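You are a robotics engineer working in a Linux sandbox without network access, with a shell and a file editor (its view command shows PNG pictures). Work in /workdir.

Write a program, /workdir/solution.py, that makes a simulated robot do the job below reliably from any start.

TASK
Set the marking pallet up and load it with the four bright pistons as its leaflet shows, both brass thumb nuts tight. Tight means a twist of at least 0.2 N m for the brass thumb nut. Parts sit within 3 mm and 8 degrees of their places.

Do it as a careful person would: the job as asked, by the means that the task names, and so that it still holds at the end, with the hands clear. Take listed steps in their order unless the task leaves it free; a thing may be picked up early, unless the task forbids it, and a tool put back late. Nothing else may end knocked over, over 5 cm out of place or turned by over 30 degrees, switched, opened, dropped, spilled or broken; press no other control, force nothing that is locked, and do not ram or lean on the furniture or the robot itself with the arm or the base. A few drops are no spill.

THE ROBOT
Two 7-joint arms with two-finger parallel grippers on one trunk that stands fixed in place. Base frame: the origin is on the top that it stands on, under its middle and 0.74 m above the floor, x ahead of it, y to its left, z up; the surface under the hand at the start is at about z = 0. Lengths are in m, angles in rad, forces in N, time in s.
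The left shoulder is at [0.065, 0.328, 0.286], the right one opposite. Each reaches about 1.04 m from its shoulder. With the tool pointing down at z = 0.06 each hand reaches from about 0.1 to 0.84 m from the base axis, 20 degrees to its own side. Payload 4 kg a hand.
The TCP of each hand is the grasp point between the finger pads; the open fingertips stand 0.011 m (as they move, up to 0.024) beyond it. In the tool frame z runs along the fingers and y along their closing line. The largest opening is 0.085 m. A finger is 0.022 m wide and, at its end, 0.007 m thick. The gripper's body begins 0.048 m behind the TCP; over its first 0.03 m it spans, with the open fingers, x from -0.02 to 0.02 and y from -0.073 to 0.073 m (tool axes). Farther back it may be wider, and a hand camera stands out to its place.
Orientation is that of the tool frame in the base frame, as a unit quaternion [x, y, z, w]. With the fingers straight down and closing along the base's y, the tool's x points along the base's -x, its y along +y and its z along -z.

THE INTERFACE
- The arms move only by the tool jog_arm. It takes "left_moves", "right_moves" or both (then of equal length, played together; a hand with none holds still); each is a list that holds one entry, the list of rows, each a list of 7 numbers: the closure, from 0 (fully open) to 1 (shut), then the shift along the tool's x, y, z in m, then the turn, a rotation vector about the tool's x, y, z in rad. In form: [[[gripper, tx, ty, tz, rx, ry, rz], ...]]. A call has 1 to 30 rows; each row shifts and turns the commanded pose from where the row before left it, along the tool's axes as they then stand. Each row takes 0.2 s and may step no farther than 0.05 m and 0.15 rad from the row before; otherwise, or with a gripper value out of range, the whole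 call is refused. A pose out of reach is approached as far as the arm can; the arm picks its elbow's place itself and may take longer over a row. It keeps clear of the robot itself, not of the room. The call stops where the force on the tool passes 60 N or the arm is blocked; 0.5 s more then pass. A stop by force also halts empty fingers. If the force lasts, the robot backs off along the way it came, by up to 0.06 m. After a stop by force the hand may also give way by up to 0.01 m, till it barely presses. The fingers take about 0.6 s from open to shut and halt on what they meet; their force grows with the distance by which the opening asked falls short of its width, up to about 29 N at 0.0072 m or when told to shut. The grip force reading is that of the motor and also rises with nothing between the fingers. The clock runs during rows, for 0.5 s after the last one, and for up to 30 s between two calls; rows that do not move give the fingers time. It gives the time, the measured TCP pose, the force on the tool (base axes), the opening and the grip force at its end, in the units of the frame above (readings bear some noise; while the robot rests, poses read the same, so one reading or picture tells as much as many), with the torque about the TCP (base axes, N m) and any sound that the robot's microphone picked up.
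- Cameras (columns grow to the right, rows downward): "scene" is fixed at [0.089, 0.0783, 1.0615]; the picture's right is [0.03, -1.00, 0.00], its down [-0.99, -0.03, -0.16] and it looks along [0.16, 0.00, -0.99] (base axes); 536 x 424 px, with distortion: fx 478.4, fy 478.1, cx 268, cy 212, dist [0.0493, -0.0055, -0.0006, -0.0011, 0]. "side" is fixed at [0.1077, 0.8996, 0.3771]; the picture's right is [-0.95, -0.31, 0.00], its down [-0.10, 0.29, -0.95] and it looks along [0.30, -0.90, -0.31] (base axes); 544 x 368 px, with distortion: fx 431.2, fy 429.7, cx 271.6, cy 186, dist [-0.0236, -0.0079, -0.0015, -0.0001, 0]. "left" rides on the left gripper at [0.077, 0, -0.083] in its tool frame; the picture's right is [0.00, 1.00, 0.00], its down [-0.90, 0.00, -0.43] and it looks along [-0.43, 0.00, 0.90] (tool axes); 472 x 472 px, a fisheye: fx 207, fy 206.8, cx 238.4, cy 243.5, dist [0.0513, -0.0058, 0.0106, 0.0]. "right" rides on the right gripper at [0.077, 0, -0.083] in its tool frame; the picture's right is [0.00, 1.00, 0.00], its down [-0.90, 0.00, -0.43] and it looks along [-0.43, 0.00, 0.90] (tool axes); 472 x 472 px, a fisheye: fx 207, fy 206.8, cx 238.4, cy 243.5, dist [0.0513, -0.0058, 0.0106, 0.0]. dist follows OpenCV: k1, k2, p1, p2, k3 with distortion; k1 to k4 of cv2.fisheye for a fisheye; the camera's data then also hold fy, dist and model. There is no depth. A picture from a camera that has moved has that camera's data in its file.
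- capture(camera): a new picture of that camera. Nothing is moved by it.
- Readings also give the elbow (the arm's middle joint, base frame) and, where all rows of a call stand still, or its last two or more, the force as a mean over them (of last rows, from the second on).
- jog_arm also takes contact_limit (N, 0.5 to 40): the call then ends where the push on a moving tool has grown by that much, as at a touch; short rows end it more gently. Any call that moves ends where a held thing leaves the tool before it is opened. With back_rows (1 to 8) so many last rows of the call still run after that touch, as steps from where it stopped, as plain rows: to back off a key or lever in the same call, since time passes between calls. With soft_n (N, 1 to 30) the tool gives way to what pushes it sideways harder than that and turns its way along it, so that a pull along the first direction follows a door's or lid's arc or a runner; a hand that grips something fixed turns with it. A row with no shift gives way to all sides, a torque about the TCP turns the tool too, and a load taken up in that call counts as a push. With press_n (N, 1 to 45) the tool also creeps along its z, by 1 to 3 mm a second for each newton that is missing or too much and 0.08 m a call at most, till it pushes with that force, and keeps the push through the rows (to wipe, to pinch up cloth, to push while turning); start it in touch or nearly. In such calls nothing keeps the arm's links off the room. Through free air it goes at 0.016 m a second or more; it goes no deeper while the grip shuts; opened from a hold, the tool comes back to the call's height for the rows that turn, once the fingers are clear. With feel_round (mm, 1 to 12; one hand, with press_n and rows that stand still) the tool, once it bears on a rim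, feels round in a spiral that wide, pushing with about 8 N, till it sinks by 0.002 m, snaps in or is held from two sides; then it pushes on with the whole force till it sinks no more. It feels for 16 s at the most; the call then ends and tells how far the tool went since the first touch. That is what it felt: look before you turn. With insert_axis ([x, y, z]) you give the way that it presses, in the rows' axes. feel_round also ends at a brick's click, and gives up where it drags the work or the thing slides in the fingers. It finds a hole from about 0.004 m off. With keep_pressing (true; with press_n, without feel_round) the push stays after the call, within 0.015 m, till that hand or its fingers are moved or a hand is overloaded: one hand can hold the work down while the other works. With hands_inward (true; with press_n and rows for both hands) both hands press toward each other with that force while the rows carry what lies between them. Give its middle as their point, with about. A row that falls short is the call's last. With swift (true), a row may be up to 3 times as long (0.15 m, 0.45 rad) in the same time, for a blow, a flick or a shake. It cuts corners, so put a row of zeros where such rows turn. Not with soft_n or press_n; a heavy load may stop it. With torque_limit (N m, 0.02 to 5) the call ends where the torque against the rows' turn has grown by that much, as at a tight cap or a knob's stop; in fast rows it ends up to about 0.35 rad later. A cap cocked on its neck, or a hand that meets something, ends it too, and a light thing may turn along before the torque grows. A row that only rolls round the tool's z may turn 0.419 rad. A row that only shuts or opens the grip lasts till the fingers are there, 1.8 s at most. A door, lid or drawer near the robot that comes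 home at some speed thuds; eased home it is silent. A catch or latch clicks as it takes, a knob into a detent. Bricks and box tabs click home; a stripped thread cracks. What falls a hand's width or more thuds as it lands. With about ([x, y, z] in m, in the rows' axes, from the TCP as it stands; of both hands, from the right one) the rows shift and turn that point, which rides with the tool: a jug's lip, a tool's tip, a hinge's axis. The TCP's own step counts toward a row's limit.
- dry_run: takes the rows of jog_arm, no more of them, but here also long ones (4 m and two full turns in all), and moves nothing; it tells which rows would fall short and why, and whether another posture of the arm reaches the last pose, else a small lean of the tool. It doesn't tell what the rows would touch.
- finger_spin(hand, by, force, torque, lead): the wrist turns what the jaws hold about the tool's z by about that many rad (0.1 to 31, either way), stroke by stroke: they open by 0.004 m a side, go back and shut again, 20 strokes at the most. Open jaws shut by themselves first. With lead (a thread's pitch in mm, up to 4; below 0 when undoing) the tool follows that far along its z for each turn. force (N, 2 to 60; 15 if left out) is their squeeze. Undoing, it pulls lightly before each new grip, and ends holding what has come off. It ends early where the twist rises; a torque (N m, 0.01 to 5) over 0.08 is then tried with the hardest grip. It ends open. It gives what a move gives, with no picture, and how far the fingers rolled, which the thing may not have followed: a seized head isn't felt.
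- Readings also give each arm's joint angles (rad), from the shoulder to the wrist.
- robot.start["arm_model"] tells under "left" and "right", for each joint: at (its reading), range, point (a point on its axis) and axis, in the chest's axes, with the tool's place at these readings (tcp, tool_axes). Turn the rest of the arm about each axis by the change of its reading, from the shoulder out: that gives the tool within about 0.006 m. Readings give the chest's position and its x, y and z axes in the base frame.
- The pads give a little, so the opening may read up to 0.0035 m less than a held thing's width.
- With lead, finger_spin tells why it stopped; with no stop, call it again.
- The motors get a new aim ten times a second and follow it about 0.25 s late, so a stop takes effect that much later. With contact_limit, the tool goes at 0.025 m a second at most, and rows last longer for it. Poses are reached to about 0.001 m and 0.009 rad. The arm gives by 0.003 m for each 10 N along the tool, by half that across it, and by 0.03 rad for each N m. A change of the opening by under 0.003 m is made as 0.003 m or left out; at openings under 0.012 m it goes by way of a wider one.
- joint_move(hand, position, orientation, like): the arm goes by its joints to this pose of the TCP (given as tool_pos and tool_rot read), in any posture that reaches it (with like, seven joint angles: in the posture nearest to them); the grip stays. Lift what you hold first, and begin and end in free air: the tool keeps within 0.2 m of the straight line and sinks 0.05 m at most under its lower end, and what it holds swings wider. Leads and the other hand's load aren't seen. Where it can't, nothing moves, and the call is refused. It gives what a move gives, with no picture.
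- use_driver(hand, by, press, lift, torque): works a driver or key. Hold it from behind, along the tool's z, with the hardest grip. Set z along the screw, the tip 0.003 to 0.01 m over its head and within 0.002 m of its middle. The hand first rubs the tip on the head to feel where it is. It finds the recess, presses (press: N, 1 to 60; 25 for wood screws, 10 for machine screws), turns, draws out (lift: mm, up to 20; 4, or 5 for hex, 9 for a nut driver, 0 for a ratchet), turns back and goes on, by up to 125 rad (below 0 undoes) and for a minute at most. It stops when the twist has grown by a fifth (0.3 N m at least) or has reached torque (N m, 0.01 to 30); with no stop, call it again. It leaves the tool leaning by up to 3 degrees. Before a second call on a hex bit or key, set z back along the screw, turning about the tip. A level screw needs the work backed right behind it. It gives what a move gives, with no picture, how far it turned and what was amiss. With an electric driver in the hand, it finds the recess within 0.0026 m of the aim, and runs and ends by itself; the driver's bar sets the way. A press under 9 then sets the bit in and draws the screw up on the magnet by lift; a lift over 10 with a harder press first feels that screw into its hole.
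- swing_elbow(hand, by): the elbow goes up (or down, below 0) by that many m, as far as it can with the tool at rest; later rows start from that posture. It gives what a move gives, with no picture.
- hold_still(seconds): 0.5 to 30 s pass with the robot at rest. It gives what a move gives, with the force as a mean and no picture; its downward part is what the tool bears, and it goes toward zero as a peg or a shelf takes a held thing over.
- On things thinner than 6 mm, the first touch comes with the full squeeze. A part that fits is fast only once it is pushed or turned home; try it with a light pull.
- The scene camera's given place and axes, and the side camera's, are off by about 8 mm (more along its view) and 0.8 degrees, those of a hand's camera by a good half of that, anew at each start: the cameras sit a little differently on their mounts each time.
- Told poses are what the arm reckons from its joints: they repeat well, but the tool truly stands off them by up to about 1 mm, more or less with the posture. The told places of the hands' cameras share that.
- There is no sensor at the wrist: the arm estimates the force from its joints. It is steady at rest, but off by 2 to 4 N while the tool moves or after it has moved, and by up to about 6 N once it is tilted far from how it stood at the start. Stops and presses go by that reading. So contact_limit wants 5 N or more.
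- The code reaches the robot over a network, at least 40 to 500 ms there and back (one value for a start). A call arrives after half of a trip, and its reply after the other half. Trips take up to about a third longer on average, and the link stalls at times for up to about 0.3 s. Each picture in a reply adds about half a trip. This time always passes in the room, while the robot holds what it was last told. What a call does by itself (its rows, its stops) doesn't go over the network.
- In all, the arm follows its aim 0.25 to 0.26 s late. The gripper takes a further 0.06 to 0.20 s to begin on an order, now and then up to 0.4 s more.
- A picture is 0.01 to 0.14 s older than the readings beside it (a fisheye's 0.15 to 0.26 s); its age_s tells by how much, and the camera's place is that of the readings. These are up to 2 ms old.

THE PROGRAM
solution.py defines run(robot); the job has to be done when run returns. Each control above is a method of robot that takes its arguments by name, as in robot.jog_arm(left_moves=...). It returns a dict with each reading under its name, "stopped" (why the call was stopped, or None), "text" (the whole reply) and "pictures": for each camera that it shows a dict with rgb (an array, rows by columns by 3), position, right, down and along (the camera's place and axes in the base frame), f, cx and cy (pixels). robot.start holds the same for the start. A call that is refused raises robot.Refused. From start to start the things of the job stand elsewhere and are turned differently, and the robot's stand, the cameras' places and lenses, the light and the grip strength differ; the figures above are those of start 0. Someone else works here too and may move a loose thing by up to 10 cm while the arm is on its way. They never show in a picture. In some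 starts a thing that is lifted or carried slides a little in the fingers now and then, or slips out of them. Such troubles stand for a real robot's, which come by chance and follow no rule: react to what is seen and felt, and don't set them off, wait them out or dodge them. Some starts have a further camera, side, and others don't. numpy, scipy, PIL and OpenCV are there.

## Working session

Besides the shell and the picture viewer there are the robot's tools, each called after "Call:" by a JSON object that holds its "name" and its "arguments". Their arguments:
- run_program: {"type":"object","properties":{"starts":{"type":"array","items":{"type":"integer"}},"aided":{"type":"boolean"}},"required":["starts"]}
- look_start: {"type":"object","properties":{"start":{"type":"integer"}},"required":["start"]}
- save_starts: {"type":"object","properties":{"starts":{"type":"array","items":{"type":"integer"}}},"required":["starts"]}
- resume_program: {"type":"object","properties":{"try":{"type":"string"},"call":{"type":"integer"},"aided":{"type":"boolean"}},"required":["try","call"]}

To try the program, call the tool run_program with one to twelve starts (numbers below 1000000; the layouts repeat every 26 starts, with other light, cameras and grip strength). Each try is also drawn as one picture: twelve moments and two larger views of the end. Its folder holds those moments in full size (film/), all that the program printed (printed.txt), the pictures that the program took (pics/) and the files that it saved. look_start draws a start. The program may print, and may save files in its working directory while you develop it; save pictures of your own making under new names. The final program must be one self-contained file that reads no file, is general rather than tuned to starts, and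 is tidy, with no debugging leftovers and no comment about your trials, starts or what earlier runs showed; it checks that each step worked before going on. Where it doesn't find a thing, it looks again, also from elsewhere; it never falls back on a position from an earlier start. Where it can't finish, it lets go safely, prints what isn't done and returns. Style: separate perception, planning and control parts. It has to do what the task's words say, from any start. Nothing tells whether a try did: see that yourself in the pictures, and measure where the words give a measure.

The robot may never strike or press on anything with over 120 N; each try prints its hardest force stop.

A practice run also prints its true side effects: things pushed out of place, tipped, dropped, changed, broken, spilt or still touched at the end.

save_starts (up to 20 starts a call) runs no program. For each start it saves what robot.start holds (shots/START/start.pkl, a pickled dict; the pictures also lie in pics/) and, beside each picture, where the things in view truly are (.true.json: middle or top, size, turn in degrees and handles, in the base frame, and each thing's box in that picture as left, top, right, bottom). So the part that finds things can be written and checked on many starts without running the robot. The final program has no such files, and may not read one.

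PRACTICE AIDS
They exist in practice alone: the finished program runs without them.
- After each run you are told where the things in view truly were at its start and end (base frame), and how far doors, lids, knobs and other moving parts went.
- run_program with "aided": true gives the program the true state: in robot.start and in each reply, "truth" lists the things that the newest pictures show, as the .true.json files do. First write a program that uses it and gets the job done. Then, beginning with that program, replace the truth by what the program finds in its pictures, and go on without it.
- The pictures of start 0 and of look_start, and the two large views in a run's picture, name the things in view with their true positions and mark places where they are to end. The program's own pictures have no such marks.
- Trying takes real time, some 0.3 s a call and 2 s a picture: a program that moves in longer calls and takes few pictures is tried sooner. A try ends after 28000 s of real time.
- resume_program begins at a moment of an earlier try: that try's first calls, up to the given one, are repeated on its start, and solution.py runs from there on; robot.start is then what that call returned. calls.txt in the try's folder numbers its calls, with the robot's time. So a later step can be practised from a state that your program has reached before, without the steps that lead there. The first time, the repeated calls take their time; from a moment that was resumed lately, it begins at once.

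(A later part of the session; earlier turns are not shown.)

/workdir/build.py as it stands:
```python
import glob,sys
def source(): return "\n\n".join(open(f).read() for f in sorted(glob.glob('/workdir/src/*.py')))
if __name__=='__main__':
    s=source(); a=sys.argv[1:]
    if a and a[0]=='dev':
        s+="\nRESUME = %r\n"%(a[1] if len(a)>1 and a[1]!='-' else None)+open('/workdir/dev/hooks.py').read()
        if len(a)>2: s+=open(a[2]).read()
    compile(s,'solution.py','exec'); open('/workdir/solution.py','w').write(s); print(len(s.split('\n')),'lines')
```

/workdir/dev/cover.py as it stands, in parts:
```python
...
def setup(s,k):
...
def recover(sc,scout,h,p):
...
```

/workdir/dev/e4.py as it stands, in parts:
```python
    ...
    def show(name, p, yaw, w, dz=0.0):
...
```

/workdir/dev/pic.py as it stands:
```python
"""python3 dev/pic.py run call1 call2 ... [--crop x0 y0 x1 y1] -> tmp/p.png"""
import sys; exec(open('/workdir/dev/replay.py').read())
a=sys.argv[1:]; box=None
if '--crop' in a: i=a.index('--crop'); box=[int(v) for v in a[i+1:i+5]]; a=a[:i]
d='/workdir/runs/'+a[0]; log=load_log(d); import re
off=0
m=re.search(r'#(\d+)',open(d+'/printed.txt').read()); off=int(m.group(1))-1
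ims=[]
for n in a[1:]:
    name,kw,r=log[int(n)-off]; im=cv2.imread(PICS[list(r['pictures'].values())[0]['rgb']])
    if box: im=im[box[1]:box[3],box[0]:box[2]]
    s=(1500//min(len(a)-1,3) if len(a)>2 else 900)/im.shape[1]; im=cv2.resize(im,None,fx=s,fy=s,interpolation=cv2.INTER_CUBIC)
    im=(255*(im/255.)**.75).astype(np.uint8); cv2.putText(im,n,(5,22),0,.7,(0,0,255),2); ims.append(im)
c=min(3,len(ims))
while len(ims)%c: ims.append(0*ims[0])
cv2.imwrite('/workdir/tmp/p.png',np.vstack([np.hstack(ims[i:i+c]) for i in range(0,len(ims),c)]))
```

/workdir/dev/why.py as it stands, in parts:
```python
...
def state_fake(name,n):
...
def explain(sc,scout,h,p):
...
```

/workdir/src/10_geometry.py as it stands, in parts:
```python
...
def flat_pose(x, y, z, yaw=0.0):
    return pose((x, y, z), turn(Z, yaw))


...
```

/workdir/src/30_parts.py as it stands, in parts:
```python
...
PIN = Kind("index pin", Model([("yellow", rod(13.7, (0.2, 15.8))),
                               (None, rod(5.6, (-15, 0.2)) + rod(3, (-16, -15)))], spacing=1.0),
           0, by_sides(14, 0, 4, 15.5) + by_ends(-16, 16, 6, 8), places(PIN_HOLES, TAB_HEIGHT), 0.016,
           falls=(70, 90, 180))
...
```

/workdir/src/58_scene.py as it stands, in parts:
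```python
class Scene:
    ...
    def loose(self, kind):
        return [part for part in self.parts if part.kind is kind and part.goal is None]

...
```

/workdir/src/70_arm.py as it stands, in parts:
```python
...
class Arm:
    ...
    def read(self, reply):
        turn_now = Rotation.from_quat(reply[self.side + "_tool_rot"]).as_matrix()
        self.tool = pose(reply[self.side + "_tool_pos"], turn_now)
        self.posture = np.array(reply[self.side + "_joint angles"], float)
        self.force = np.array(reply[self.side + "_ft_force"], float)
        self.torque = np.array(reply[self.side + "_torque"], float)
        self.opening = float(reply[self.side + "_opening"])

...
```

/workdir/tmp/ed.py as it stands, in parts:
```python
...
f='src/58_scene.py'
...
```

```bash
cd /workdir; export OMP_NUM_THREADS=1 OPENBLAS_NUM_THREADS=1; cat > tmp/a.py <<'EOF'
exec(open('/workdir/dev/why.py').read())
sc,scout,h=setup(4,PIN)
sc.leaflets=[flat_pose(.5406,.2617,0,0),flat_pose(.540,-.41,0,0)]
p=sc.loose(PIN)[0]; print(p.frame.round(3), p.middle)
explain(sc,scout,h,p)
print(recover(sc,scout,h,p))
EOF
python3 tmp/a.py; cat tmp/o1; python3 dev/pic.py 022_start4 235 238; cat src/60_space.py
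```

```text
[[-0.53   0.29  -0.797  0.524]
 [-0.848 -0.181  0.498  0.468]
 [ 0.     0.94   0.342  0.008]
 [ 0.     0.     0.     1.   ]] [0.518 0.472 0.011]
   l0:room 0.5 cost inf | r0:room 0.5 cost inf |
   spots [array([310., -60.]), array([560., 560.]), array([330., 110.]), array([490., 140.])] targets 4
['FAIL(72s)']
100 L19 index pin t180 (575 660) lev0 l15.0/g0/p155/l25>90/l65(52s) l5.0/g0/p40/l50>GOAL/l40(3s)
# ======================================================================================
# Planning: free space, postures and routes
# ======================================================================================

SWIVELS = np.radians([0, -15, 15, -30, 30, -50, 50, -75, 75])
LEVERS = np.array([0.7, 0.7, 0.45, 0.55, 0.25, 0.33, 0.1])
LINK_RADII = np.array([0.066] * 4 + [0.06] * 5 + [0.05] * 2)
RAISED = np.array([0, 0.1, 0, 1.15, 0, 1.75, 0])
ROUTE_MARGIN, SIGHT = 0.014, 0.03


@functools.lru_cache(maxsize=None)
def hand_balls(opening, grain):
    """The hand as balls, from the fingertips back, with the sharp corners that meet things first."""
    hand = hand_solid(opening)
    corners = [(x * PAD_WIDTH / 2, y * (opening / 2 + out), fingertip(opening), 0)
               for x in (-1, 1) for y in (-1, 1) for out in (0, 0.007)]
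    corners += [np.array(corner) * MM for corner in (
        (37, 0, -86, 3), (89, 0, -79, 3), *((-53, y, z, 3) for y in (-14, 14) for z in (-84, -119)))]
    body = np.vstack([hand.balls(grain), fittings().balls(0.014), corners])
    return body[np.argsort(-body[:, 2])]


def travel(a, b):
    """About how far the arm's farthest points go between two postures."""
    return norm((a - b) * LEVERS)


class Space:
    """What one arm has to keep clear of, and the postures and routes that do."""

    def __init__(self, chain, solid):
        self.chain, self.solid = chain, solid

    def hand_room(self, tools, body):
        """The clearance of balls that ride on the tool, for each of its poses."""
        room = np.full(tools.shape[:-2], SIGHT)
        for chunk in np.array_split(body, -(-len(body) // 48)):
            points = apply(tools, chunk[:, :3])
            near = self.solid.around(points, chunk[:, 3].max() + SIGHT)
            room = np.minimum(room, (near.distance(points) - chunk[:, 3]).min(axis=-1))
        return room

    def arm_room(self, q, body):
        """The clearance of the links from the room, and of the hand from the upper arm."""
        shoulder, elbow, wrist, tool = (v[..., None, :] if v.shape[-1] == 3 else v for v in self.chain.joints(q))
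        back = apply(tool, [-0.17 * Z])
        points = np.concatenate([a + np.array(shares)[:, None] * (b - a) for a, b, shares in (
            (shoulder, elbow, (0.45, 0.63, 0.82, 1)), (elbow, wrist, (0.2, 0.4, 0.6, 0.8, 1)),
            (wrist, back, (0.5, 1)))], axis=-2)
        room = (self.solid.around(points, 0.1).distance(points) - LINK_RADII).min(axis=-1)
        hand, upper = apply(tool, body[:, :3]) - shoulder, elbow - shoulder
        share = np.clip(np.sum(hand * upper, axis=-1) / self.chain.upper ** 2, 0, 1)
        own = norm(hand - share[..., None] * upper) - body[:, 3] - LINK_RADII[0]
        return np.minimum(room, own.min(axis=-1))

    def room(self, q, body):
        return np.minimum(self.arm_room(q, body), self.hand_room(self.chain.tool(q), body))

    def postures(self, tools, *onward):
        """For each pose the easiest posture and its cost, and those at poses that follow from it."""
        body = hand_balls(0.04, 0.02)
        found = np.zeros((1 + len(onward), len(tools), 7))
        costs = np.full(len(tools), np.inf)
        reach = norm(tools[:, :3, 3] - self.chain.hand * tools[:, :3, 2] - self.chain.shoulder)
        possible = (reach > 0.235) & (reach < self.chain.upper + self.chain.fore - 0.004)
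        for swivel in SWIVELS:
            todo = np.nonzero(possible & (costs > swivel ** 2 + 0.25))[0]
            if not len(todo):
                break
            q, good = self.chain.solve(tools[todo], swivel)
            chain = [q]
            for goals in onward:
                there, miss = self.chain.refine(q, goals[todo], 4)
                good &= (miss < MM) & (np.abs(there - q).max(axis=-1) < 1.0)
                chain.append(there)
            chain = np.array(chain)
            slack = self.chain.slack(chain).min(axis=0)
            room = self.arm_room(chain, body).min(axis=0)
            cost = (swivel ** 2 + np.sum(ramp(slack, 0.25, 0.0) ** 2, axis=-1)
                    + ramp(chain[..., 3].min(axis=0), 0.6, 0.1) + ramp(room, SIGHT, 0.0))
            better = good & (slack.min(axis=-1) > 0.04) & (room > 0.004) & (cost < costs[todo])
            costs[todo[better]], found[:, todo[better]] = cost[better], chain[:, better]
        return costs, *found

    def route(self, start, goal, body):
        """Postures between which straight moves of the joints are free, or None."""
        ends = np.array([start, goal])
        end_room = self.room(ends, body)

        def is_free(q):
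            away = np.stack([travel(q, end) for end in ends], axis=-1)
            return self.room(q, body) > np.minimum(ROUTE_MARGIN, (end_room - 2 * MM + 0.05 * away).min(axis=-1))

        nodes, verdicts = ends, {}
        for vias in self.detours(ends):
            vias = vias[(self.chain.slack(vias).min(axis=-1) > 0.05) & is_free(vias)]
            nodes = np.vstack([nodes, vias[:40]])
            lengths = travel(nodes[:, None], nodes) + 0.05
            for edge, free in verdicts.items():
                lengths[edge] = lengths[edge[::-1]] = lengths[edge] if free else np.inf
            for _ in range(80):
                reached, previous = dijkstra(lengths, indices=1, return_predecessors=True)
                if np.isinf(reached[0]):
                    break
                path = [0]
                while path[-1] != 1:
                    path.append(int(previous[path[-1]]))
                for edge in zip(path, path[1:]):
                    if edge not in verdicts:
                        a, b = nodes[list(edge)]
                        steps = np.linspace(a, b, 3 + int(np.abs(a - b) @ LEVERS / 0.025))
                        verdicts[edge] = verdicts[edge[::-1]] = is_free(steps).all()
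                    if not verdicts[edge]:
                        lengths[edge] = lengths[edge[::-1]] = np.inf
                        break
                else:
                    return nodes[path[1:]]
        return None

    def detours(self, ends):
        """Ever wilder postures to pass through: the straight way lifted, then drawn in, then any."""
        line = np.linspace(*ends, 5)
        tools = self.chain.tool(line)
        yield np.vstack([self.chain.refine(line, shifted(tools, lift * Z))[0] for lift in (0.03, 0.07, 0.13, 0.22)])
        yield np.vstack([line + share * (RAISED - line) * [0, 1, 1, 1, 1, 1, 0] for share in (0.4, 0.7, 1)])
        chance = np.random.default_rng(0)
        for spread in (0.25, 0.5, 0.8, 1.1):
            yield ends[0] + chance.random((120, 1)) * (ends[1] - ends[0]) + chance.normal(0, spread, (120, 7))
```

View /workdir/tmp/p.png

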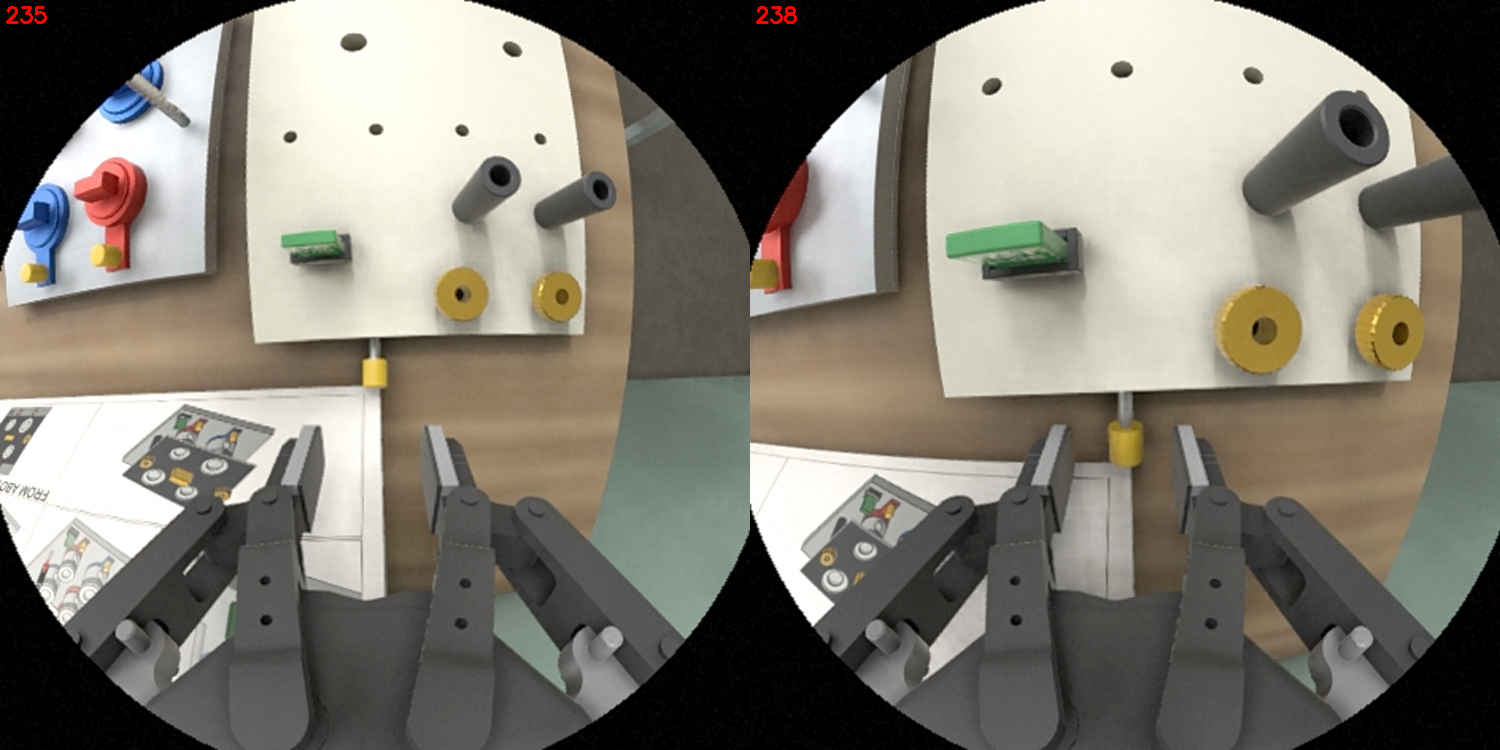

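```bash
cd /workdir; export OMP_NUM_THREADS=1 OPENBLAS_NUM_THREADS=1; cat > tmp/a.py <<'EOF'
exec(open('/workdir/dev/why.py').read())
sc,scout,h=state_fake('022_start4',232)
sc.leaflets=[flat_pose(.5406,.2617,0,0),flat_pose(.540,-.41,0,0)]
p=sc.loose(PIN)[0]; print(p.frame.round(3), p.middle, show(sc.kit))
explain(sc,scout,h,p)
print(recover(sc,scout,h,p))
sc,scout,h=state_fake('031_start73',168)
print([show(f) for f in sc.leaflets])
sc.leaflets=[flat_pose(.497,.5186,0,0)]+[f for f in sc.leaflets if f[1,3]<.2]
for p in sc.loose(PIN):
    print(show(p.frame)); print(recover(sc,scout,h,p))
EOF
python3 tmp/a.py; cat tmp/o1
```

```text
[[ 0.033 -0.342  0.939  0.524]
 [ 0.999  0.011 -0.031  0.468]
 [-0.     0.94   0.342  0.008]
 [ 0.     0.     0.     1.   ]] [0.532 0.468 0.01 ] (364.2 498.7 20.0) yaw 90.1 tilt 0.0
   l0:room 3.6 cost 1.0 | r0:room 3.6 cost inf |
   spots [array([310., -50.]), array([360., 650.]), array([ 500., -160.]), array([330., 110.])] targets 1
['l8.8/g0/p90/l25>70/l20(50s)', 'l3.9/g0/p40/l30>GOAL/l40(1s)']
['(500.7 513.4 0.0) yaw -1.0 tilt 0.0', '(490.0 -150.0 0.0) yaw 0.0 tilt 0.0']
(467.6 530.3 16.0) yaw 0.6 tilt 0.0
['l0.9/g0/p0/l0>GOAL/l0(2s)']
(599.7 758.3 16.0) yaw -0.7 tilt 0.0
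['l4.3/g0/p30/l30>GOAL/l30(3s)']
100 L19 index pin t180 (575 660) lev0 l15.0/g0/p155/l25>90/l65(52s) l5.0/g0/p40/l50>GOAL/l40(3s)
101 L8 index pin t180 (227 414) lev0 l14.6/g0/p122/l58>90/l32(54s) l4.9/g0/p40/l50>GOAL/l40(3s)
```

```bash
cd /workdir; sleep 60; cat tmp/o1; pkill -f dev/cover.py; python3 build.py dev; python3 -c "import ast;ast.parse(open('solution.py').read())"
```

```text
100 L19 index pin t180 (575 660) lev0 l15.0/g0/p155/l25>90/l65(52s) l5.0/g0/p40/l50>GOAL/l40(3s)
101 L8 index pin t180 (227 414) lev0 l14.6/g0/p122/l58>90/l32(54s) l4.9/g0/p40/l50>GOAL/l40(3s)
102 L11 index pin t180 (461 389) lev0 l19.2/g0/p180/l0>180/l0(46s) l13.9/g0/p122/l58>90/l32(37s) l4.9/g0/p50/l40>GOAL/l50(2s)
103 L14 index pin t180 (329 715) lev20 l13.6/g0/p122/l58>90/l32(45s) l4.8/g0/p50/l40>GOAL/l50(2s)
3042 lines
```

Call:
{"name": "run_program", "arguments": {"starts": [75,76,82,99,100]}}

```text
start 75: the program ran to its end; ended at 1385 s after 495 calls; force stops 0; side effects: none; picture: runs/034_start75/film.png
truly, at the start (base frame, m): marking pallet middle [0.363, 0.055, 0.045], turned -87.0 degrees; blue spigot middle [0.255, 0.348, 0.027], turned 0.0 degrees; index pin middle [0.372, 0.432, 0.016], turned -6.0 degrees; wide bright piston middle [0.142, 0.089, 0.023], turned -92.0 degrees; red spigot middle [0.255, 0.249, 0.031], turned 0.0 degrees; index pin middle [0.211, 0.096, 0.016], turned 59.0 degrees; narrow bright piston middle [0.233, -0.22, 0.02], turned 139.0 degrees; red spigot middle [0.623, 0.347, 0.018], turned 95.0 degrees; index pin middle [0.128, 0.166, 0.016], turned 179.0 degrees; narrow bright piston middle [0.209, -0.126, 0.02], turned 118.0 degrees; blue spigot middle [0.048, 0.206, 0.017], turned -39.0 degrees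; index pin middle [0.174, 0.403, 0.016], turned 155.0 degrees; wide bright piston middle [0.184, -0.005, 0.023], turned -173.0 degrees; spacer sleeve middle [0.438, 0.37, 0.046], turned -90.0 degrees; spacer sleeve middle [0.438, 0.322, 0.046], turned -90.0 degrees; mask plate middle [0.457, -0.178, 0.013], turned -90.0 degrees
truly, at the end (base frame, m): marking pallet middle [0.363, 0.055, 0.045], turned -86.0 degrees; blue spigot middle [0.308, 0.092, 0.025], turned -86.0 degrees; index pin middle [0.443, 0.1, 0.024], turned -47.0 degrees; wide bright piston middle [0.321, 0.092, 0.047], turned -88.0 degrees; red spigot middle [0.415, 0.098, 0.029], turned 94.0 degrees; index pin middle [0.279, 0.089, 0.024], turned 63.0 degrees; narrow bright piston middle [0.401, 0.097, 0.051], turned 93.0 degrees; red spigot middle [0.311, 0.011, 0.029], turned -87.0 degrees; index pin middle [0.283, 0.01, 0.024], turned 78.0 degrees; narrow bright piston middle [0.326, 0.013, 0.051], turned 92.0 degrees; blue spigot middle [0.417, 0.018, 0.025], turned 93.0 degrees; index pin middle [0.447, 0.019, 0.024], turned -171.0 degrees; wide bright piston middle [0.405, 0.017, 0.047], turned 93.0 degrees; spacer sleeve middle [0.368, -0.033, 0.044], turned -145.0 degrees; spacer sleeve middle [0.357, 0.142, 0.044], turned -116.0 degrees; mask plate middle [0.363, 0.055, 0.083], turned -86.0 degrees
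3 154.2] e[ 0.4  0.3 -0.1] F[-0.2 -0.4 -1.8] op 44.4 t 1164 
  #474 l jog_a {'contact_limit': 9} [368.2 -33.5 110.5] e[-0.4  0.1 -0.8] F[-0.8  0.  -1.4] op 44.4 t 1167 
  #475 l finge {'by': 15.0, 'force': 15, 'torque': 0.32000000000000006, 'lead': 1.25} [368.1 -33.4 108.4] e F[-0.6 -0.2 -1.9] op 39.1 t 1228 fingers rolled: 14.486 | strokes: 6
  #476 l jog_a  [368.1 -33.3 108.4] e[0.  0.1 0. ] F[-0.6 -0.1 -1.9] op 44.4 t 1230 
  #477 l jog_a {'contact_limit': 9} [368.2 -33.5 108.5] e[-0.4  0.1  0.2] F[-0.9 -0.2 -1.7] op 44.4 t 1231 
  #478 l finge {'by': 15.0, 'force': 15, 'torque': 0.32000000000000006, 'lead': 1.25} [368.2 -33.3 106.9] e F[-1.   0.2 -1.3] op 39.1 t 1302 fingers rolled: 14.992 | strokes: 6
  #479 l jog_a  [368.2 -33.3 106.9] e[0. 0. 0.] F[-0.8  0.3 -1.2] op 44.4 t 1303 
  #480 l jog_a {'contact_limit': 9} [368.4 -33.7 105. ] e[-0.2 -0.1 -0.3] F[-0.6  0.  -1.2] op 44.4 t 1304 
  #481 l finge {'by': 15.0, 'force': 15, 'torque': 0.32000000000000006, 'lead': 1.25} [367.8 -34.1 103.3] e F[ 0.1 -0.6 -1.7] op 39.1 t 1356 fingers rolled: 8.796 | strokes: 5 | stopped: the twist at the wrist rose to the torque asked for
  #482 l jog_a  [367.8 -34.1 103.3] e[0. 0. 0.] F[ 0.2 -0.8 -0.9] op 26.1 t 1357 
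  #483 l jog_a  [367.9 -33.8 103.2] e[ 0.1  0.3 -0.1] F[ 0.   0.6 -1.6] op 26.7 t 1358 
  #484 l jog_a  [367.9 -33.8 103.2] e[ 0.1  0.3 -0.1] F[ 0.5  0.7 -1.6] op 36.0 t 1360 
== TWIST 0.400
  #485 l jog_a  [367.9 -33.8 103.1] e[ 0.1  0.3 -0.2] F[ 0.7  0.7 -1.6] op 44.1 t 1361 
  #486 l jog_a  [368.3 -34.2 153.6] e[ 0.5 -0.1  0.3] F[ 0.1  0.9 -1.4] op 44.1 t 1363 
  #487 capture
     seated thumb nut (368.5 -34.1 74.0) yaw -86.6 tilt 0.1 sc 0.78 gr 0.90 S vs release d [ 0.5 -0.2  0.5] r [ 0.1  0.  -0. ] vs goal d [ 0.5 -0.2  0.5] r [0.1 0.  0. ]
== INSPECT
  #488 l joint  [440.3 -43.4 153.9] e F[ 0.5  0.2 -1.1] op 44.1 t 1368 
  #489 l jog_a  [440.2 -43.5 154. ] e[-0.2 -0.2 -0.3] F[ 0.8  0.3 -1.2] op 85.3 t 1370 
  #490 capture
  #491 l joint  [440.3 152.3 154.7] e F[ 0.3 -0.8 -1.4] op 85.3 t 1372 
  #492 l jog_a  [440.4 151.8 154.4] e[-0.  -0.1  0.1] F[ 0.3 -0.8 -1.3] op 85.3 t 1373 
  #493 capture
     pallet sup 0.83 n 547 d [-0.4  0.1  0.2] r [ 0.1 -0.1  0. ]
     pallet sup 0.86 n 483 d [-0.3  0.1 -0.4] r [-0.   0.2  0. ]
  #494 l joint  [492.8 427.1 323.6] e F[ 0.2 -0.2 -1.4] op 85.3 t 1380 
  #495 l joint  [308.5 623.3 497. ] e F[-0.4  0.1 -1.4] op 85.3 t 1384 
The pallet is set up and loaded; both nuts are tight.
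real 1057 s cpu 108 s calls 495

start 76: the program ran to its end; ended at 1363 s after 497 calls; force stops 0; side effects: none; picture: runs/034_start76/film.png
truly, at the start (base frame, m): marking pallet middle [0.319, 0.619, 0.045], turned -88.0 degrees; blue spigot middle [0.033, 0.69, 0.017], turned -88.0 degrees; index pin middle [0.22, 0.974, 0.016], turned 84.0 degrees; wide bright piston middle [0.077, 0.464, 0.023], turned -54.0 degrees; red spigot middle [0.037, 0.852, 0.018], turned 172.0 degrees; index pin middle [0.449, 0.717, 0.016], turned -38.0 degrees; narrow bright piston middle [0.155, 0.374, 0.02], turned 71.0 degrees; red spigot middle [0.275, 0.896, 0.031], turned 0.0 degrees; index pin middle [0.161, 0.713, 0.016], turned -146.0 degrees; narrow bright piston middle [0.248, 0.382, 0.02], turned 139.0 degrees; blue spigot middle [0.087, 0.565, 0.017], turned -169.0 degrees; index pin middle [0.575, 0.863, 0.016], turned 67.0 degrees; wide bright piston middle [0.272, 0.271, 0.023], turned 6.0 degrees; spacer sleeve middle [0.388, 0.92, 0.046], turned -90.0 degrees; spacer sleeve middle [0.388, 0.872, 0.046], turned -90.0 degrees; mask plate middle [0.407, 0.372, 0.013], turned -90.0 degrees
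truly, at the end (base frame, m): marking pallet middle [0.319, 0.619, 0.045], turned -88.0 degrees; blue spigot middle [0.265, 0.657, 0.025], turned -88.0 degrees; index pin middle [0.399, 0.662, 0.024], turned -20.0 degrees; wide bright piston middle [0.277, 0.657, 0.047], turned 92.0 degrees; red spigot middle [0.267, 0.577, 0.029], turned -88.0 degrees; index pin middle [0.239, 0.576, 0.024], turned -81.0 degrees; narrow bright piston middle [0.357, 0.661, 0.051], turned 90.0 degrees; red spigot middle [0.371, 0.661, 0.029], turned 92.0 degrees; index pin middle [0.235, 0.656, 0.024], turned -158.0 degrees; narrow bright piston middle [0.281, 0.577, 0.051], turned 91.0 degrees; blue spigot middle [0.372, 0.581, 0.025], turned 92.0 degrees; index pin middle [0.402, 0.582, 0.024], turned -34.0 degrees; wide bright piston middle [0.36, 0.581, 0.047], turned 94.0 degrees; spacer sleeve middle [0.315, 0.707, 0.044], turned -104.0 degrees; spacer sleeve middle [0.322, 0.531, 0.044], turned 138.0 degrees; mask plate middle [0.319, 0.619, 0.083], turned -88.0 degrees
 l joint  [322.  531.9 153.6] e F[-0.4 -0.3  0.1] op 34.8 t 1139 
  #476 l jog_a  [322.2 532.1 154. ] e[-0.   0.  -0.3] F[0.1 0.5 0. ] op 44.1 t 1140 
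  #477 l jog_a {'contact_limit': 9} [322.1 531.5 110.7] e[-0.1 -0.6 -0.6] F[0.2 0.1 1.8] op 44.1 t 1143 
  #478 l finge {'by': 15.0, 'force': 15, 'torque': 0.32000000000000006, 'lead': 1.25} [322.  531.1 108.2] e F[0.1 0.9 0.8] op 39.9 t 1205 fingers rolled: 14.992 | strokes: 6
  #479 l jog_a  [322.  531.1 108.2] e[0. 0. 0.] F[0.1 0.9 0.7] op 44.1 t 1206 
  #480 l jog_a {'contact_limit': 9} [322.5 531.6 108.4] e[ 0.3 -0.5  0.1] F[0.6 1.7 1.1] op 44.1 t 1207 
  #481 l finge {'by': 15.0, 'force': 15, 'torque': 0.32000000000000006, 'lead': 1.25} [322.3 530.6 105. ] e F[ 0.5 -0.2 -1.3] op 39.3 t 1278 fingers rolled: 14.992 | strokes: 6
  #482 l jog_a  [322.3 530.6 104.9] e[ 0.   0.  -0.1] F[ 0.5 -0.2 -1.3] op 44.1 t 1280 
  #483 l jog_a {'contact_limit': 9} [322.1 532.  105. ] e[-0.1 -0.1 -0.3] F[-0.4  0.5  0.4] op 44.1 t 1280 
  #484 l finge {'by': 15.0, 'force': 15, 'torque': 0.32000000000000006, 'lead': 1.25} [322.3 531.2 103.4] e F[ 1.4 -0.5 -0.6] op 39.3 t 1330 fingers rolled: 7.557 | strokes: 5 | stopped: the twist at the wrist rose to the torque asked for
  #485 l jog_a  [322.3 531.2 103.4] e[0. 0. 0.] F[1.4 0.2 0.3] op 26.1 t 1332 
  #486 l jog_a  [322.  531.5 103.4] e[-0.3  0.3  0. ] F[-0.2  2.2  0.2] op 26.1 t 1332 
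  #487 l jog_a  [322.3 531.2 103.5] e[0.  0.  0.1] F[-0.5  0.6 -0.4] op 35.1 t 1334 
== TWIST 0.600
  #488 l jog_a  [322.3 531.1 103.4] e[ 0.  -0.1  0. ] F[-0.6  0.5 -0.4] op 44.1 t 1335 
  #489 l jog_a  [322.8 530.2 154.2] e[ 0.5 -1.   0.8] F[ 0.4  0.9 -2.4] op 44.1 t 1337 
  #490 capture
     seated thumb nut (322.6 531.4 73.6) yaw -87.7 tilt 0.1 sc 0.88 gr 0.91 S vs release d [0.7 0.4 0.1] r [-0.1  0.1  0. ] vs goal d [0.7 0.4 0.1] r [-0.1  0.1 -0. ]
== INSPECT
  #491 l joint  [395.2 522.1 154.3] e F[-0.2  0.5 -0.5] op 44.1 t 1350 
  #492 l jog_a  [395.1 522.2 154.3] e[-0.6 -0.2  0. ] F[-0.3  0.6 -0.5] op 85.2 t 1351 
  #493 capture
  #494 l joint  [395.3 718.4 154.2] e F[-0.4 -0.9 -0.6] op 85.2 t 1354 
  #495 l jog_a  [395.4 717.9 154.5] e[-0.3  0.3  0.2] F[-0.2 -0.9 -0.9] op 85.2 t 1355 
  #496 capture
     pallet sup 0.92 n 485 d [ 0.4 -0.2  0.1] r [ 0.2 -0.   0. ]
     pallet sup 0.90 n 486 d [ 0.3  0.1 -0.4] r [ 0.1 -0.1  0.1]
  #497 l joint  [307.7 623.5 497.5] e F[-0.3  0.8 -0.5] op 85.2 t 1363 
The pallet is set up and loaded; both nuts are tight.
real 1064 s cpu 116 s calls 497

start 82: the program ran to its end; ended at 2396 s after 723 calls; force stops 0; side effects: none; picture: runs/034_start82/film.png
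truly, at the start (base frame, m): marking pallet middle [0.359, 0.269, 0.045], turned -92.0 degrees; blue spigot middle [0.255, 0.548, 0.027], turned 0.0 degrees; index pin middle [0.524, 0.468, 0.008], turned -122.0 degrees; wide bright piston middle [0.248, 0.104, 0.023], turned 120.0 degrees; red spigot middle [0.167, 0.326, 0.018], turned -97.0 degrees; index pin middle [0.349, 0.623, 0.016], turned -109.0 degrees; narrow bright piston middle [0.132, 0.213, 0.02], turned -32.0 degrees; red spigot middle [0.138, 0.451, 0.018], turned -164.0 degrees; index pin middle [0.177, 0.52, 0.016], turned -73.0 degrees; narrow bright piston middle [0.159, 0.028, 0.02], turned -103.0 degrees; blue spigot middle [0.325, 0.451, 0.027], turned 0.0 degrees; index pin middle [0.29, 0.642, 0.016], turned -129.0 degrees; wide bright piston middle [0.111, -0.072, 0.023], turned -157.0 degrees; spacer sleeve middle [0.438, 0.57, 0.046], turned -90.0 degrees; spacer sleeve middle [0.438, 0.522, 0.046], turned -90.0 degrees; mask plate middle [0.428, -0.019, 0.013], turned -76.0 degrees
truly, at the end (base frame, m): marking pallet middle [0.359, 0.268, 0.045], turned -92.0 degrees; blue spigot middle [0.41, 0.226, 0.025], turned 89.0 degrees; index pin middle [0.275, 0.312, 0.03], turned -82.0 degrees; wide bright piston middle [0.398, 0.226, 0.047], turned 90.0 degrees; red spigot middle [0.304, 0.23, 0.029], turned -92.0 degrees; index pin middle [0.441, 0.305, 0.04], turned 156.0 degrees; narrow bright piston middle [0.401, 0.306, 0.051], turned 89.0 degrees; red spigot middle [0.415, 0.306, 0.029], turned 88.0 degrees; index pin middle [0.44, 0.225, 0.024], turned -119.0 degrees; narrow bright piston middle [0.319, 0.229, 0.051], turned -92.0 degrees; blue spigot middle [0.309,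 0.31, 0.025], turned -93.0 degrees; index pin middle [0.276, 0.231, 0.024], turned -101.0 degrees; wide bright piston middle [0.321, 0.309, 0.047], turned -93.0 degrees; spacer sleeve middle [0.362, 0.356, 0.044], turned -137.0 degrees; spacer sleeve middle [0.356, 0.18, 0.044], turned -152.0 degrees; mask plate middle [0.359, 0.268, 0.083], turned -92.0 degrees

  #701 l jog_a  [356.4 181.3 154. ] e[ 0.3  0.3 -0.3] F[-0.1 -0.9  1. ] op 44.0 t 2160 
  #702 l jog_a {'contact_limit': 9} [355.7 181.4 111.2] e[-0.4  0.4 -0.1] F[ 2.5 -0.8  0.6] op 44.0 t 2163 
  #703 l finge {'by': 15.0, 'force': 15, 'torque': 0.32000000000000006, 'lead': 1.25} [355.9 180.  109.3] e F[1.8 0.3 1.5] op 39.2 t 2224 fingers rolled: 13.788 | strokes: 5
  #704 l jog_a  [355.9 180.  109.3] e[0. 0. 0.] F[1.9 0.3 1.5] op 44.3 t 2225 
  #705 l jog_a {'contact_limit': 9} [356.6 180.9 109.1] e[ 0.5 -0.1  0.8] F[ 1.9 -0.3  0.5] op 44.3 t 2226 
  #706 l finge {'by': 15.0, 'force': 15, 'torque': 0.32000000000000006, 'lead': 1.25} [355.8 180.1 107. ] e F[ 1.5 -1.2 -0.6] op 39.2 t 2297 fingers rolled: 14.992 | strokes: 6
  #707 l jog_a  [355.8 180.1 107. ] e[0. 0. 0.] F[ 1.4 -1.3 -0.8] op 44.3 t 2298 
  #708 l jog_a {'contact_limit': 9} [356.7 180.8 104.7] e[ 0.6 -0.2 -0.6] F[ 1.6 -1.4  0.9] op 44.3 t 2299 
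  #709 l finge {'by': 15.0, 'force': 15, 'torque': 0.32000000000000006, 'lead': 1.25} [355.8 180.2 104.8] e F[ 1.3 -1.6  1. ] op 39.7 t 2353 fingers rolled: 9.25 | strokes: 5 | stopped: the twist at the wrist rose to the torque asked for
  #710 l jog_a  [355.8 180.2 104.8] e[0. 0. 0.] F[ 1.2 -1.9  1.2] op 25.9 t 2355 
  #711 l jog_a  [356.  180.2 104.8] e[0.2 0.  0. ] F[ 2.2 -1.8  1. ] op 26.7 t 2356 
  #712 l jog_a  [356.  180.2 104.8] e[0.2 0.  0. ] F[ 2.1 -1.7  0.6] op 35.1 t 2358 
== TWIST 0.260
  #713 l jog_a  [356.  180.2 104.8] e[0.2 0.  0. ] F[ 2.1 -1.7  0.6] op 44.3 t 2359 
  #714 l jog_a  [354.8 180.1 154.8] e[-1.  -0.1  0. ] F[ 1.5 -1.  -0.6] op 44.3 t 2361 
  #715 capture
     seated thumb nut (355.4 180.4 73.4) yaw -92.2 tilt 0.0 sc 0.83 gr 0.86 S vs release d [ 0.6 -0.7 -0.1] r [-0. -0. -0.] vs goal d [ 0.6 -0.7 -0.1] r [-0. -0. -0.]
== INSPECT
  #716 l joint  [436.6 171.1 154.9] e F[2.6 0.2 0.4] op 44.3 t 2365 
  #717 l jog_a  [436.5 171.1 154.3] e[ 0.  -0.2  0. ] F[2.5 0.8 2.2] op 85.3 t 2367 
  #718 capture
  #719 l joint  [436.  366.5 154. ] e F[ 2.3 -0.8  0.6] op 85.3 t 2384 
  #720 l jog_a  [436.  366.6 154. ] e[-0.5  0.  -0.3] F[ 2.2 -0.8  0.5] op 85.3 t 2385 
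  #721 capture
     pallet sup 0.91 n 457 d [ 0.4 -0.1  0.3] r [-0.2  0.1 -0.1]
     pallet sup 0.91 n 449 d [ 0.1  0.2 -0.3] r [ 0.1 -0.  -0. ]
  #722 l joint  [443.1 509.5 310.7] e F[ 2.3 -0.9 -0.7] op 85.3 t 2391 
  #723 l joint  [307.9 623.8 497.2] e F[ 2.  -0.1 -0.3] op 85.3 t 2396 
The pallet is set up and loaded; both nuts are tight.
real 1655 s cpu 394 s calls 723

start 99: the program ran to its end; ended at 1563 s after 514 calls; force stops 0; side effects: none; picture: runs/034_start99/film.png
truly, at the start (base frame, m): marking pallet middle [0.3, 0.516, 0.045], turned -92.0 degrees; blue spigot middle [0.131, 0.834, 0.019], turned -127.0 degrees; index pin middle [0.599, 0.759, 0.016], turned 15.0 degrees; wide bright piston middle [0.026, 0.436, 0.023], turned -161.0 degrees; red spigot middle [0.191, 0.709, 0.031], turned 0.0 degrees; index pin middle [0.467, 0.53, 0.016], turned -30.0 degrees; narrow bright piston middle [0.213, 0.343, 0.02], turned -159.0 degrees; red spigot middle [0.261, 0.806, 0.031], turned 0.0 degrees; index pin middle [0.433, 0.458, 0.016], turned -130.0 degrees; narrow bright piston middle [0.139, 0.592, 0.02], turned 180.0 degrees; blue spigot middle [0.261, 0.711, 0.027], turned 0.0 degrees; index pin middle [0.585, 0.795, 0.016], turned -19.0 degrees; wide bright piston middle [0.192, 0.233, 0.023], turned 66.0 degrees; spacer sleeve middle [0.375, 0.829, 0.046], turned -90.0 degrees; spacer sleeve middle [0.374, 0.781, 0.046], turned -90.0 degrees; mask plate middle [0.373, 0.242, 0.013], turned -85.0 degrees
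truly, at the end (base frame, m): marking pallet middle [0.3, 0.516, 0.045], turned -92.0 degrees; blue spigot middle [0.351, 0.474, 0.025], turned 88.0 degrees; index pin middle [0.217, 0.479, 0.024], turned -120.0 degrees; wide bright piston middle [0.261, 0.557, 0.047], turned -92.0 degrees; red spigot middle [0.355, 0.554, 0.029], turned 88.0 degrees; index pin middle [0.383, 0.554, 0.024], turned -32.0 degrees; narrow bright piston middle [0.341, 0.555, 0.051], turned -91.0 degrees; red spigot middle [0.244, 0.478, 0.029], turned -92.0 degrees; index pin middle [0.381, 0.474, 0.024], turned -116.0 degrees; narrow bright piston middle [0.259, 0.477, 0.051], turned 88.0 degrees; blue spigot middle [0.249, 0.558, 0.025], turned -92.0 degrees; index pin middle [0.219, 0.559, 0.024], turned -156.0 degrees; wide bright piston middle [0.338, 0.474, 0.047], turned 90.0 degrees; spacer sleeve middle [0.297, 0.428, 0.044], turned 103.0 degrees; spacer sleeve middle [0.302, 0.604, 0.044], turned -108.0 degrees; mask plate middle [0.3, 0.516, 0.083], turned -92.0 degrees
2 428.2 154.2] e[-0.2 -0.4 -0.1] F[ 0.6  0.4 -0.3] op 44.8 t 1336 
  #493 l jog_a {'contact_limit': 9} [297.  428.4 110.4] e[-0.4 -0.2 -0.9] F[-1.2 -0.1  0.1] op 44.8 t 1339 
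  #494 l finge {'by': 15.0, 'force': 15, 'torque': 0.32000000000000006, 'lead': 1.25} [297.4 428.3 108. ] e F[ 0.1 -0.3 -1. ] op 41.9 t 1403 fingers rolled: 14.992 | strokes: 6
  #495 l jog_a  [297.3 428.3 108. ] e[-0.1  0.   0. ] F[ 0.1 -0.3 -1. ] op 44.8 t 1404 
  #496 l jog_a {'contact_limit': 9} [297.2 428.2 109. ] e[-0.2 -0.4  0.7] F[-1.4  0.2  0.1] op 44.8 t 1406 
  #497 l finge {'by': 15.0, 'force': 15, 'torque': 0.32000000000000006, 'lead': 1.25} [297.  428.5 107. ] e F[ 1.2 -1.  -1.1] op 41.9 t 1467 fingers rolled: 14.137 | strokes: 6
  #498 l jog_a  [297.  428.5 107. ] e[0. 0. 0.] F[ 1.2 -1.2 -0.9] op 44.8 t 1469 
  #499 l jog_a {'contact_limit': 9} [297.  428.3 105.2] e[-0.4 -0.3 -0.1] F[-0.2 -0.2 -0.6] op 44.8 t 1470 
  #500 l finge {'by': 15.0, 'force': 15, 'torque': 0.32000000000000006, 'lead': 1.25} [297.4 428.4 103.1] e F[-0.9 -0.3 -1.3] op 41.9 t 1523 fingers rolled: 8.762 | strokes: 5 | stopped: the twist at the wrist rose to the torque asked for
  #501 l jog_a  [297.4 428.4 103.2] e[0.  0.  0.1] F[-0.9 -0.7 -1.2] op 27.2 t 1524 
  #502 l jog_a  [297.4 428.4 103.1] e[0. 0. 0.] F[ 0.2 -2.   0.2] op 27.2 t 1525 
  #503 l jog_a  [297.4 428.4 103.1] e[0. 0. 0.] F[-0.4 -0.2 -1.3] op 35.8 t 1527 
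== TWIST 0.580
  #504 l jog_a  [297.4 428.4 103. ] e[ 0.   0.  -0.1] F[-0.5 -0.5 -1.1] op 44.2 t 1528 
  #505 l jog_a  [297.4 428.3 153.3] e[ 0.  -0.1  0.2] F[ 2.1  0.  -1.3] op 44.2 t 1530 
  #506 capture
     seated thumb nut (296.9 428.4 73.8) yaw -91.6 tilt 0.1 sc 0.81 gr 0.83 S vs release d [ 0.2 -0.6  0.3] r [ 0.1 -0.  -0. ] vs goal d [ 0.2 -0.6  0.3] r [ 0.1 -0.  -0. ]
== INSPECT
  #507 l joint  [296.7 405.8 152.7] e F[ 0.4 -0.3 -1.6] op 44.2 t 1539 
  #508 l joint  [376.4 418.9 154.2] e F[ 0.5 -0.9 -0.3] op 44.2 t 1547 
  #509 l jog_a  [376.4 419.  154.1] e[-0.5  0.1 -0.2] F[ 0.5 -0.7 -0.3] op 85.1 t 1549 
  #510 capture
  #511 l joint  [376.7 614.2 154. ] e F[ 0.  -1.3 -1.8] op 85.1 t 1552 
  #512 l jog_a  [376.9 613.9 154.3] e[ 0.  -0.2  0. ] F[-0.2 -1.1 -1.8] op 85.1 t 1553 
  #513 capture
     pallet sup 0.89 n 468 d [0.2 0.1 0.2] r [ 0.   0.  -0.1]
     pallet sup 0.89 n 447 d [-0.   0.3 -0.2] r [ 0.1  0.1 -0. ]
  #514 l joint  [307.8 623.2 497.3] e F[ 1.1 -0.4 -0.7] op 85.1 t 1562 
The pallet is set up and loaded; both nuts are tight.
real 1148 s cpu 115 s calls 514

start 100: the program ran to its end; ended at 1226 s after 473 calls; force stops 0; side effects: none; picture: runs/034_start100/film.png
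truly, at the start (base frame, m): marking pallet middle [0.386, 0.068, 0.045], turned -87.0 degrees; blue spigot middle [0.193, 0.357, 0.016], turned -22.0 degrees; index pin middle [0.329, 0.424, 0.016], turned -84.0 degrees; wide bright piston middle [0.228, -0.114, 0.023], turned 20.0 degrees; red spigot middle [0.132, -0.033, 0.018], turned -104.0 degrees; index pin middle [0.569, 0.41, 0.016], turned 104.0 degrees; narrow bright piston middle [0.178, -0.242, 0.02], turned -174.0 degrees; red spigot middle [0.13, 0.056, 0.018], turned 30.0 degrees; index pin middle [0.082, 0.184, 0.016], turned 162.0 degrees; narrow bright piston middle [0.246, -0.2, 0.02], turned -176.0 degrees; blue spigot middle [0.325, 0.251, 0.027], turned 0.0 degrees; index pin middle [0.575, 0.37, 0.016], turned 73.0 degrees; wide bright piston middle [0.33, -0.161, 0.023], turned 5.0 degrees; spacer sleeve middle [0.438, 0.37, 0.046], turned -90.0 degrees; spacer sleeve middle [0.438, 0.322, 0.046], turned -90.0 degrees; mask plate middle [0.457, -0.178, 0.013], turned -90.0 degrees
truly, at the end (base frame, m): marking pallet middle [0.386, 0.068, 0.045], turned -87.0 degrees; blue spigot middle [-0.003, -0.169, 0.017], turned 91.0 degrees; index pin middle [0.329, 0.424, 0.016], turned -84.0 degrees; wide bright piston middle [0.228, -0.114, 0.023], turned 20.0 degrees; red spigot middle [0.132, -0.033, 0.018], turned -104.0 degrees; index pin middle [0.569, 0.41, 0.016], turned 104.0 degrees; narrow bright piston middle [0.178, -0.242, 0.02], turned -174.0 degrees; red spigot middle [0.13, 0.056, 0.018], turned 30.0 degrees; index pin middle [0.082, 0.184, 0.016], turned 162.0 degrees; narrow bright piston middle [0.246, -0.2, 0.02], turned -176.0 degrees; blue spigot middle [0.332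, 0.105, 0.025], turned -87.0 degrees; index pin middle [0.575, 0.37, 0.016], turned 73.0 degrees; wide bright piston middle [0.33, -0.161, 0.023], turned 5.0 degrees; spacer sleeve middle [0.438, 0.37, 0.046], turned -90.0 degrees; spacer sleeve middle [0.438, 0.322, 0.046], turned -90.0 degrees; mask plate middle [0.457, -0.178, 0.013], turned -90.0 degrees
-1.4] op 61.5 t 1208 
  #444 REFUSED joint_move it found no way there; nothing moved
  #445 REFUSED joint_move it found no way there; nothing moved
  #446 l jog_a {'contact_limit': 12} [ -64.9 -168.5  256.9] e[ 1.1  0.5 -8.3] F[-1.9  0.  -1.4] op 61.5 t 1209 
  #447 REFUSED joint_move it found no way there; nothing moved
  #448 REFUSED joint_move it found no way there; nothing moved
  #449 REFUSED joint_move it found no way there; nothing moved
  #450 REFUSED joint_move it found no way there; nothing moved
  #451 l jog_a {'contact_limit': 12} [ -64.9 -168.5  256.9] e[ 1.1  0.5 -8.3] F[-1.8  0.  -1.4] op 61.5 t 1210 
  #452 REFUSED joint_move it found no way there; nothing moved
  #453 REFUSED joint_move it found no way there; nothing moved
  #454 l jog_a {'contact_limit': 12} [ -64.9 -168.5  256.9] e[ 1.1  0.5 -8.3] F[-2.   0.  -1.3] op 61.5 t 1211 
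  #455 REFUSED joint_move it found no way there; nothing moved
  #456 REFUSED joint_move it found no way there; nothing moved
  #457 l jog_a {'contact_limit': 12} [ -64.9 -168.5  256.9] e[ 1.1  0.5 -8.3] F[-1.9  0.  -1.5] op 61.5 t 1212 
  #458 REFUSED joint_move it found no way there; nothing moved
  #459 REFUSED joint_move it found no way there; nothing moved
  #460 REFUSED joint_move it found no way there; nothing moved
  #461 REFUSED joint_move it found no way there; nothing moved
  #462 l jog_a {'contact_limit': 12} [ -64.9 -168.5  256.9] e[ 1.1  0.5 -8.3] F[-2.   0.  -1.4] op 61.5 t 1214 
  #463 REFUSED joint_move it found no way there; nothing moved
  #464 REFUSED joint_move it found no way there; nothing moved
  #465 l jog_a {'contact_limit': 12} [ -64.9 -168.5  256.9] e[ 1.1  0.5 -8.3] F[-2.   0.  -1.4] op 61.5 t 1215 
  #466 REFUSED joint_move it found no way there; nothing moved
  #467 REFUSED joint_move it found no way there; nothing moved
  #468 l jog_a {'contact_limit': 12} [ -64.9 -168.5  256.9] e[ 1.1  0.5 -8.3] F[-1.9  0.  -1.5] op 61.5 t 1216 
  #469 REFUSED joint_move it found no way there; nothing moved
found no way for the arm
  #470 l joint  [265.9 -74.3 328.9] e F[-0.4  0.1 -1.4] op 61.5 t 1218 
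  #471 l joint  [431.4 162.6 406.2] e F[-0.9  1.4 -1.6] op 61.5 t 1221 
  #472 l joint  [445.2 416.9 447.4] e F[-0.4 -0.8 -0.5] op 61.5 t 1223 
  #473 l joint  [306.9 623.2 496.6] e F[ 0.4  1.5 -0.1] op 61.5 t 1226 
Not done: 1 x blue spigot, 2 x red spigot, 4 x index pin, 2 x wide piston, 2 x narrow piston, 1 x key, 2 x spacer sleeve, 1 x mask plate, 2 x thumb nut
real 1259 s cpu 649 s calls 473
```

```bash
cd /workdir; cat dev/brief.sh; bash dev/brief.sh 034_start82 170 | awk '/STATE.*index/{f=1} /STATE.*wide/{f=0} f' | head -150
```

```text
#!/bin/bash
# very brief log: picks, drops, troubles
grep -v "^  #\|^     \|== PUT\|== STATE\|== INSPECT\|^  File\|^    \|== SPIN\|== mount\|== SURVEY" runs/$1/printed.txt | sed 's/== //; s/ yaw / y/; s/ tilt / t/; s/ sc / s/; s/ gr [0-9.]*//' | cut -c1-${2:-130} | uniq -c | sed 's/^ *1 //'
```

```bash
cd /workdir; bash dev/brief.sh 034_start100 170 | head -150
```

```text
PICK blue spigot (326.0 262.7 20.0) y-0.3 t0.0 s0.82 S left cost 0.6 pitch 0 grip 0 goal 1.7s
PICK blue spigot (202.5 366.2 12.2) y-21.1 t28.4 s0.80 L left cost 6.2 pitch 50 grip 0 goal 3.0s
the blue spigot slipped out of the fingers
PICK blue spigot (139.4 347.0 18.7) y39.1 t21.6 s0.73 L left cost 3.8 pitch 22 grip 0 goal 3.9s
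the blue spigot is not where it was seen
PICK blue spigot (140.9 345.0 25.7) y-163.9 t159.3 s0.87 L left cost 50.7 pitch 155 grip 8 STAGE159 45.7s
PICK blue spigot (212.6 117.2 19.3) y-10.0 t21.7 s0.67 L left cost 1.3 pitch 0 grip 0 goal 0.4s
PICK blue spigot (81.8 -164.2 17.1) y-61.4 t40.2 s0.71 L left cost 2.9 pitch 0 grip 0 goal 1.6s
PICK blue spigot (10.1 -170.4 23.9) y0.0 t180.0 s0.83 S left cost 31.9 pitch 180 grip 8 STAGE180 58.2s
PICK blue spigot (9.8 -169.2 24.1) y-177.8 t179.2 s0.83 L left cost 22.7 pitch 110 grip 10 STAGE60 25.4s
found no way for the arm
PICK blue spigot (9.8 -169.2 24.1) y-177.8 t179.2 s0.83 L left cost 26.3 pitch 135 grip 10 STAGE60 44.4s
found no way for the arm
PICK blue spigot (9.8 -169.2 24.1) y-177.8 t179.2 s0.83 L left cost 27.7 pitch 110 grip 10 STAGE60 53.5s
found no way for the arm
PICK blue spigot (9.8 -169.2 24.1) y-177.8 t179.2 s0.83 L left cost 31.2 pitch 135 grip 10 STAGE60 50.6s
found no way for the arm
PICK blue spigot (9.8 -169.2 24.1) y-177.8 t179.2 s0.83 L left cost 32.7 pitch 110 grip 10 STAGE60 48.1s
found no way for the arm
PICK blue spigot (9.8 -169.2 24.1) y-177.8 t179.2 s0.83 L left cost 36.2 pitch 135 grip 10 STAGE60 50.1s
found no way for the arm
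PICK blue spigot (9.8 -169.2 24.1) y-177.8 t179.2 s0.83 L left cost 37.7 pitch 110 grip 10 STAGE60 50.2s
found no way for the arm
PICK blue spigot (9.8 -169.2 24.1) y-177.8 t179.2 s0.83 L left cost 32.9 pitch 155 grip 11 STAGE179 62.2s
found no way for the arm
PICK blue spigot (9.8 -169.2 24.1) y-177.8 t179.2 s0.83 L left cost 32.9 pitch 155 grip 11 STAGE179 65.6s
found no way for the arm
Not done: 1 x blue spigot, 2 x red spigot, 4 x index pin, 2 x wide piston, 2 x narrow piston, 1 x key, 2 x spacer sleeve, 1 x mask plate, 2 x thumb nut
real 1259 s cpu 649 s calls 473
```

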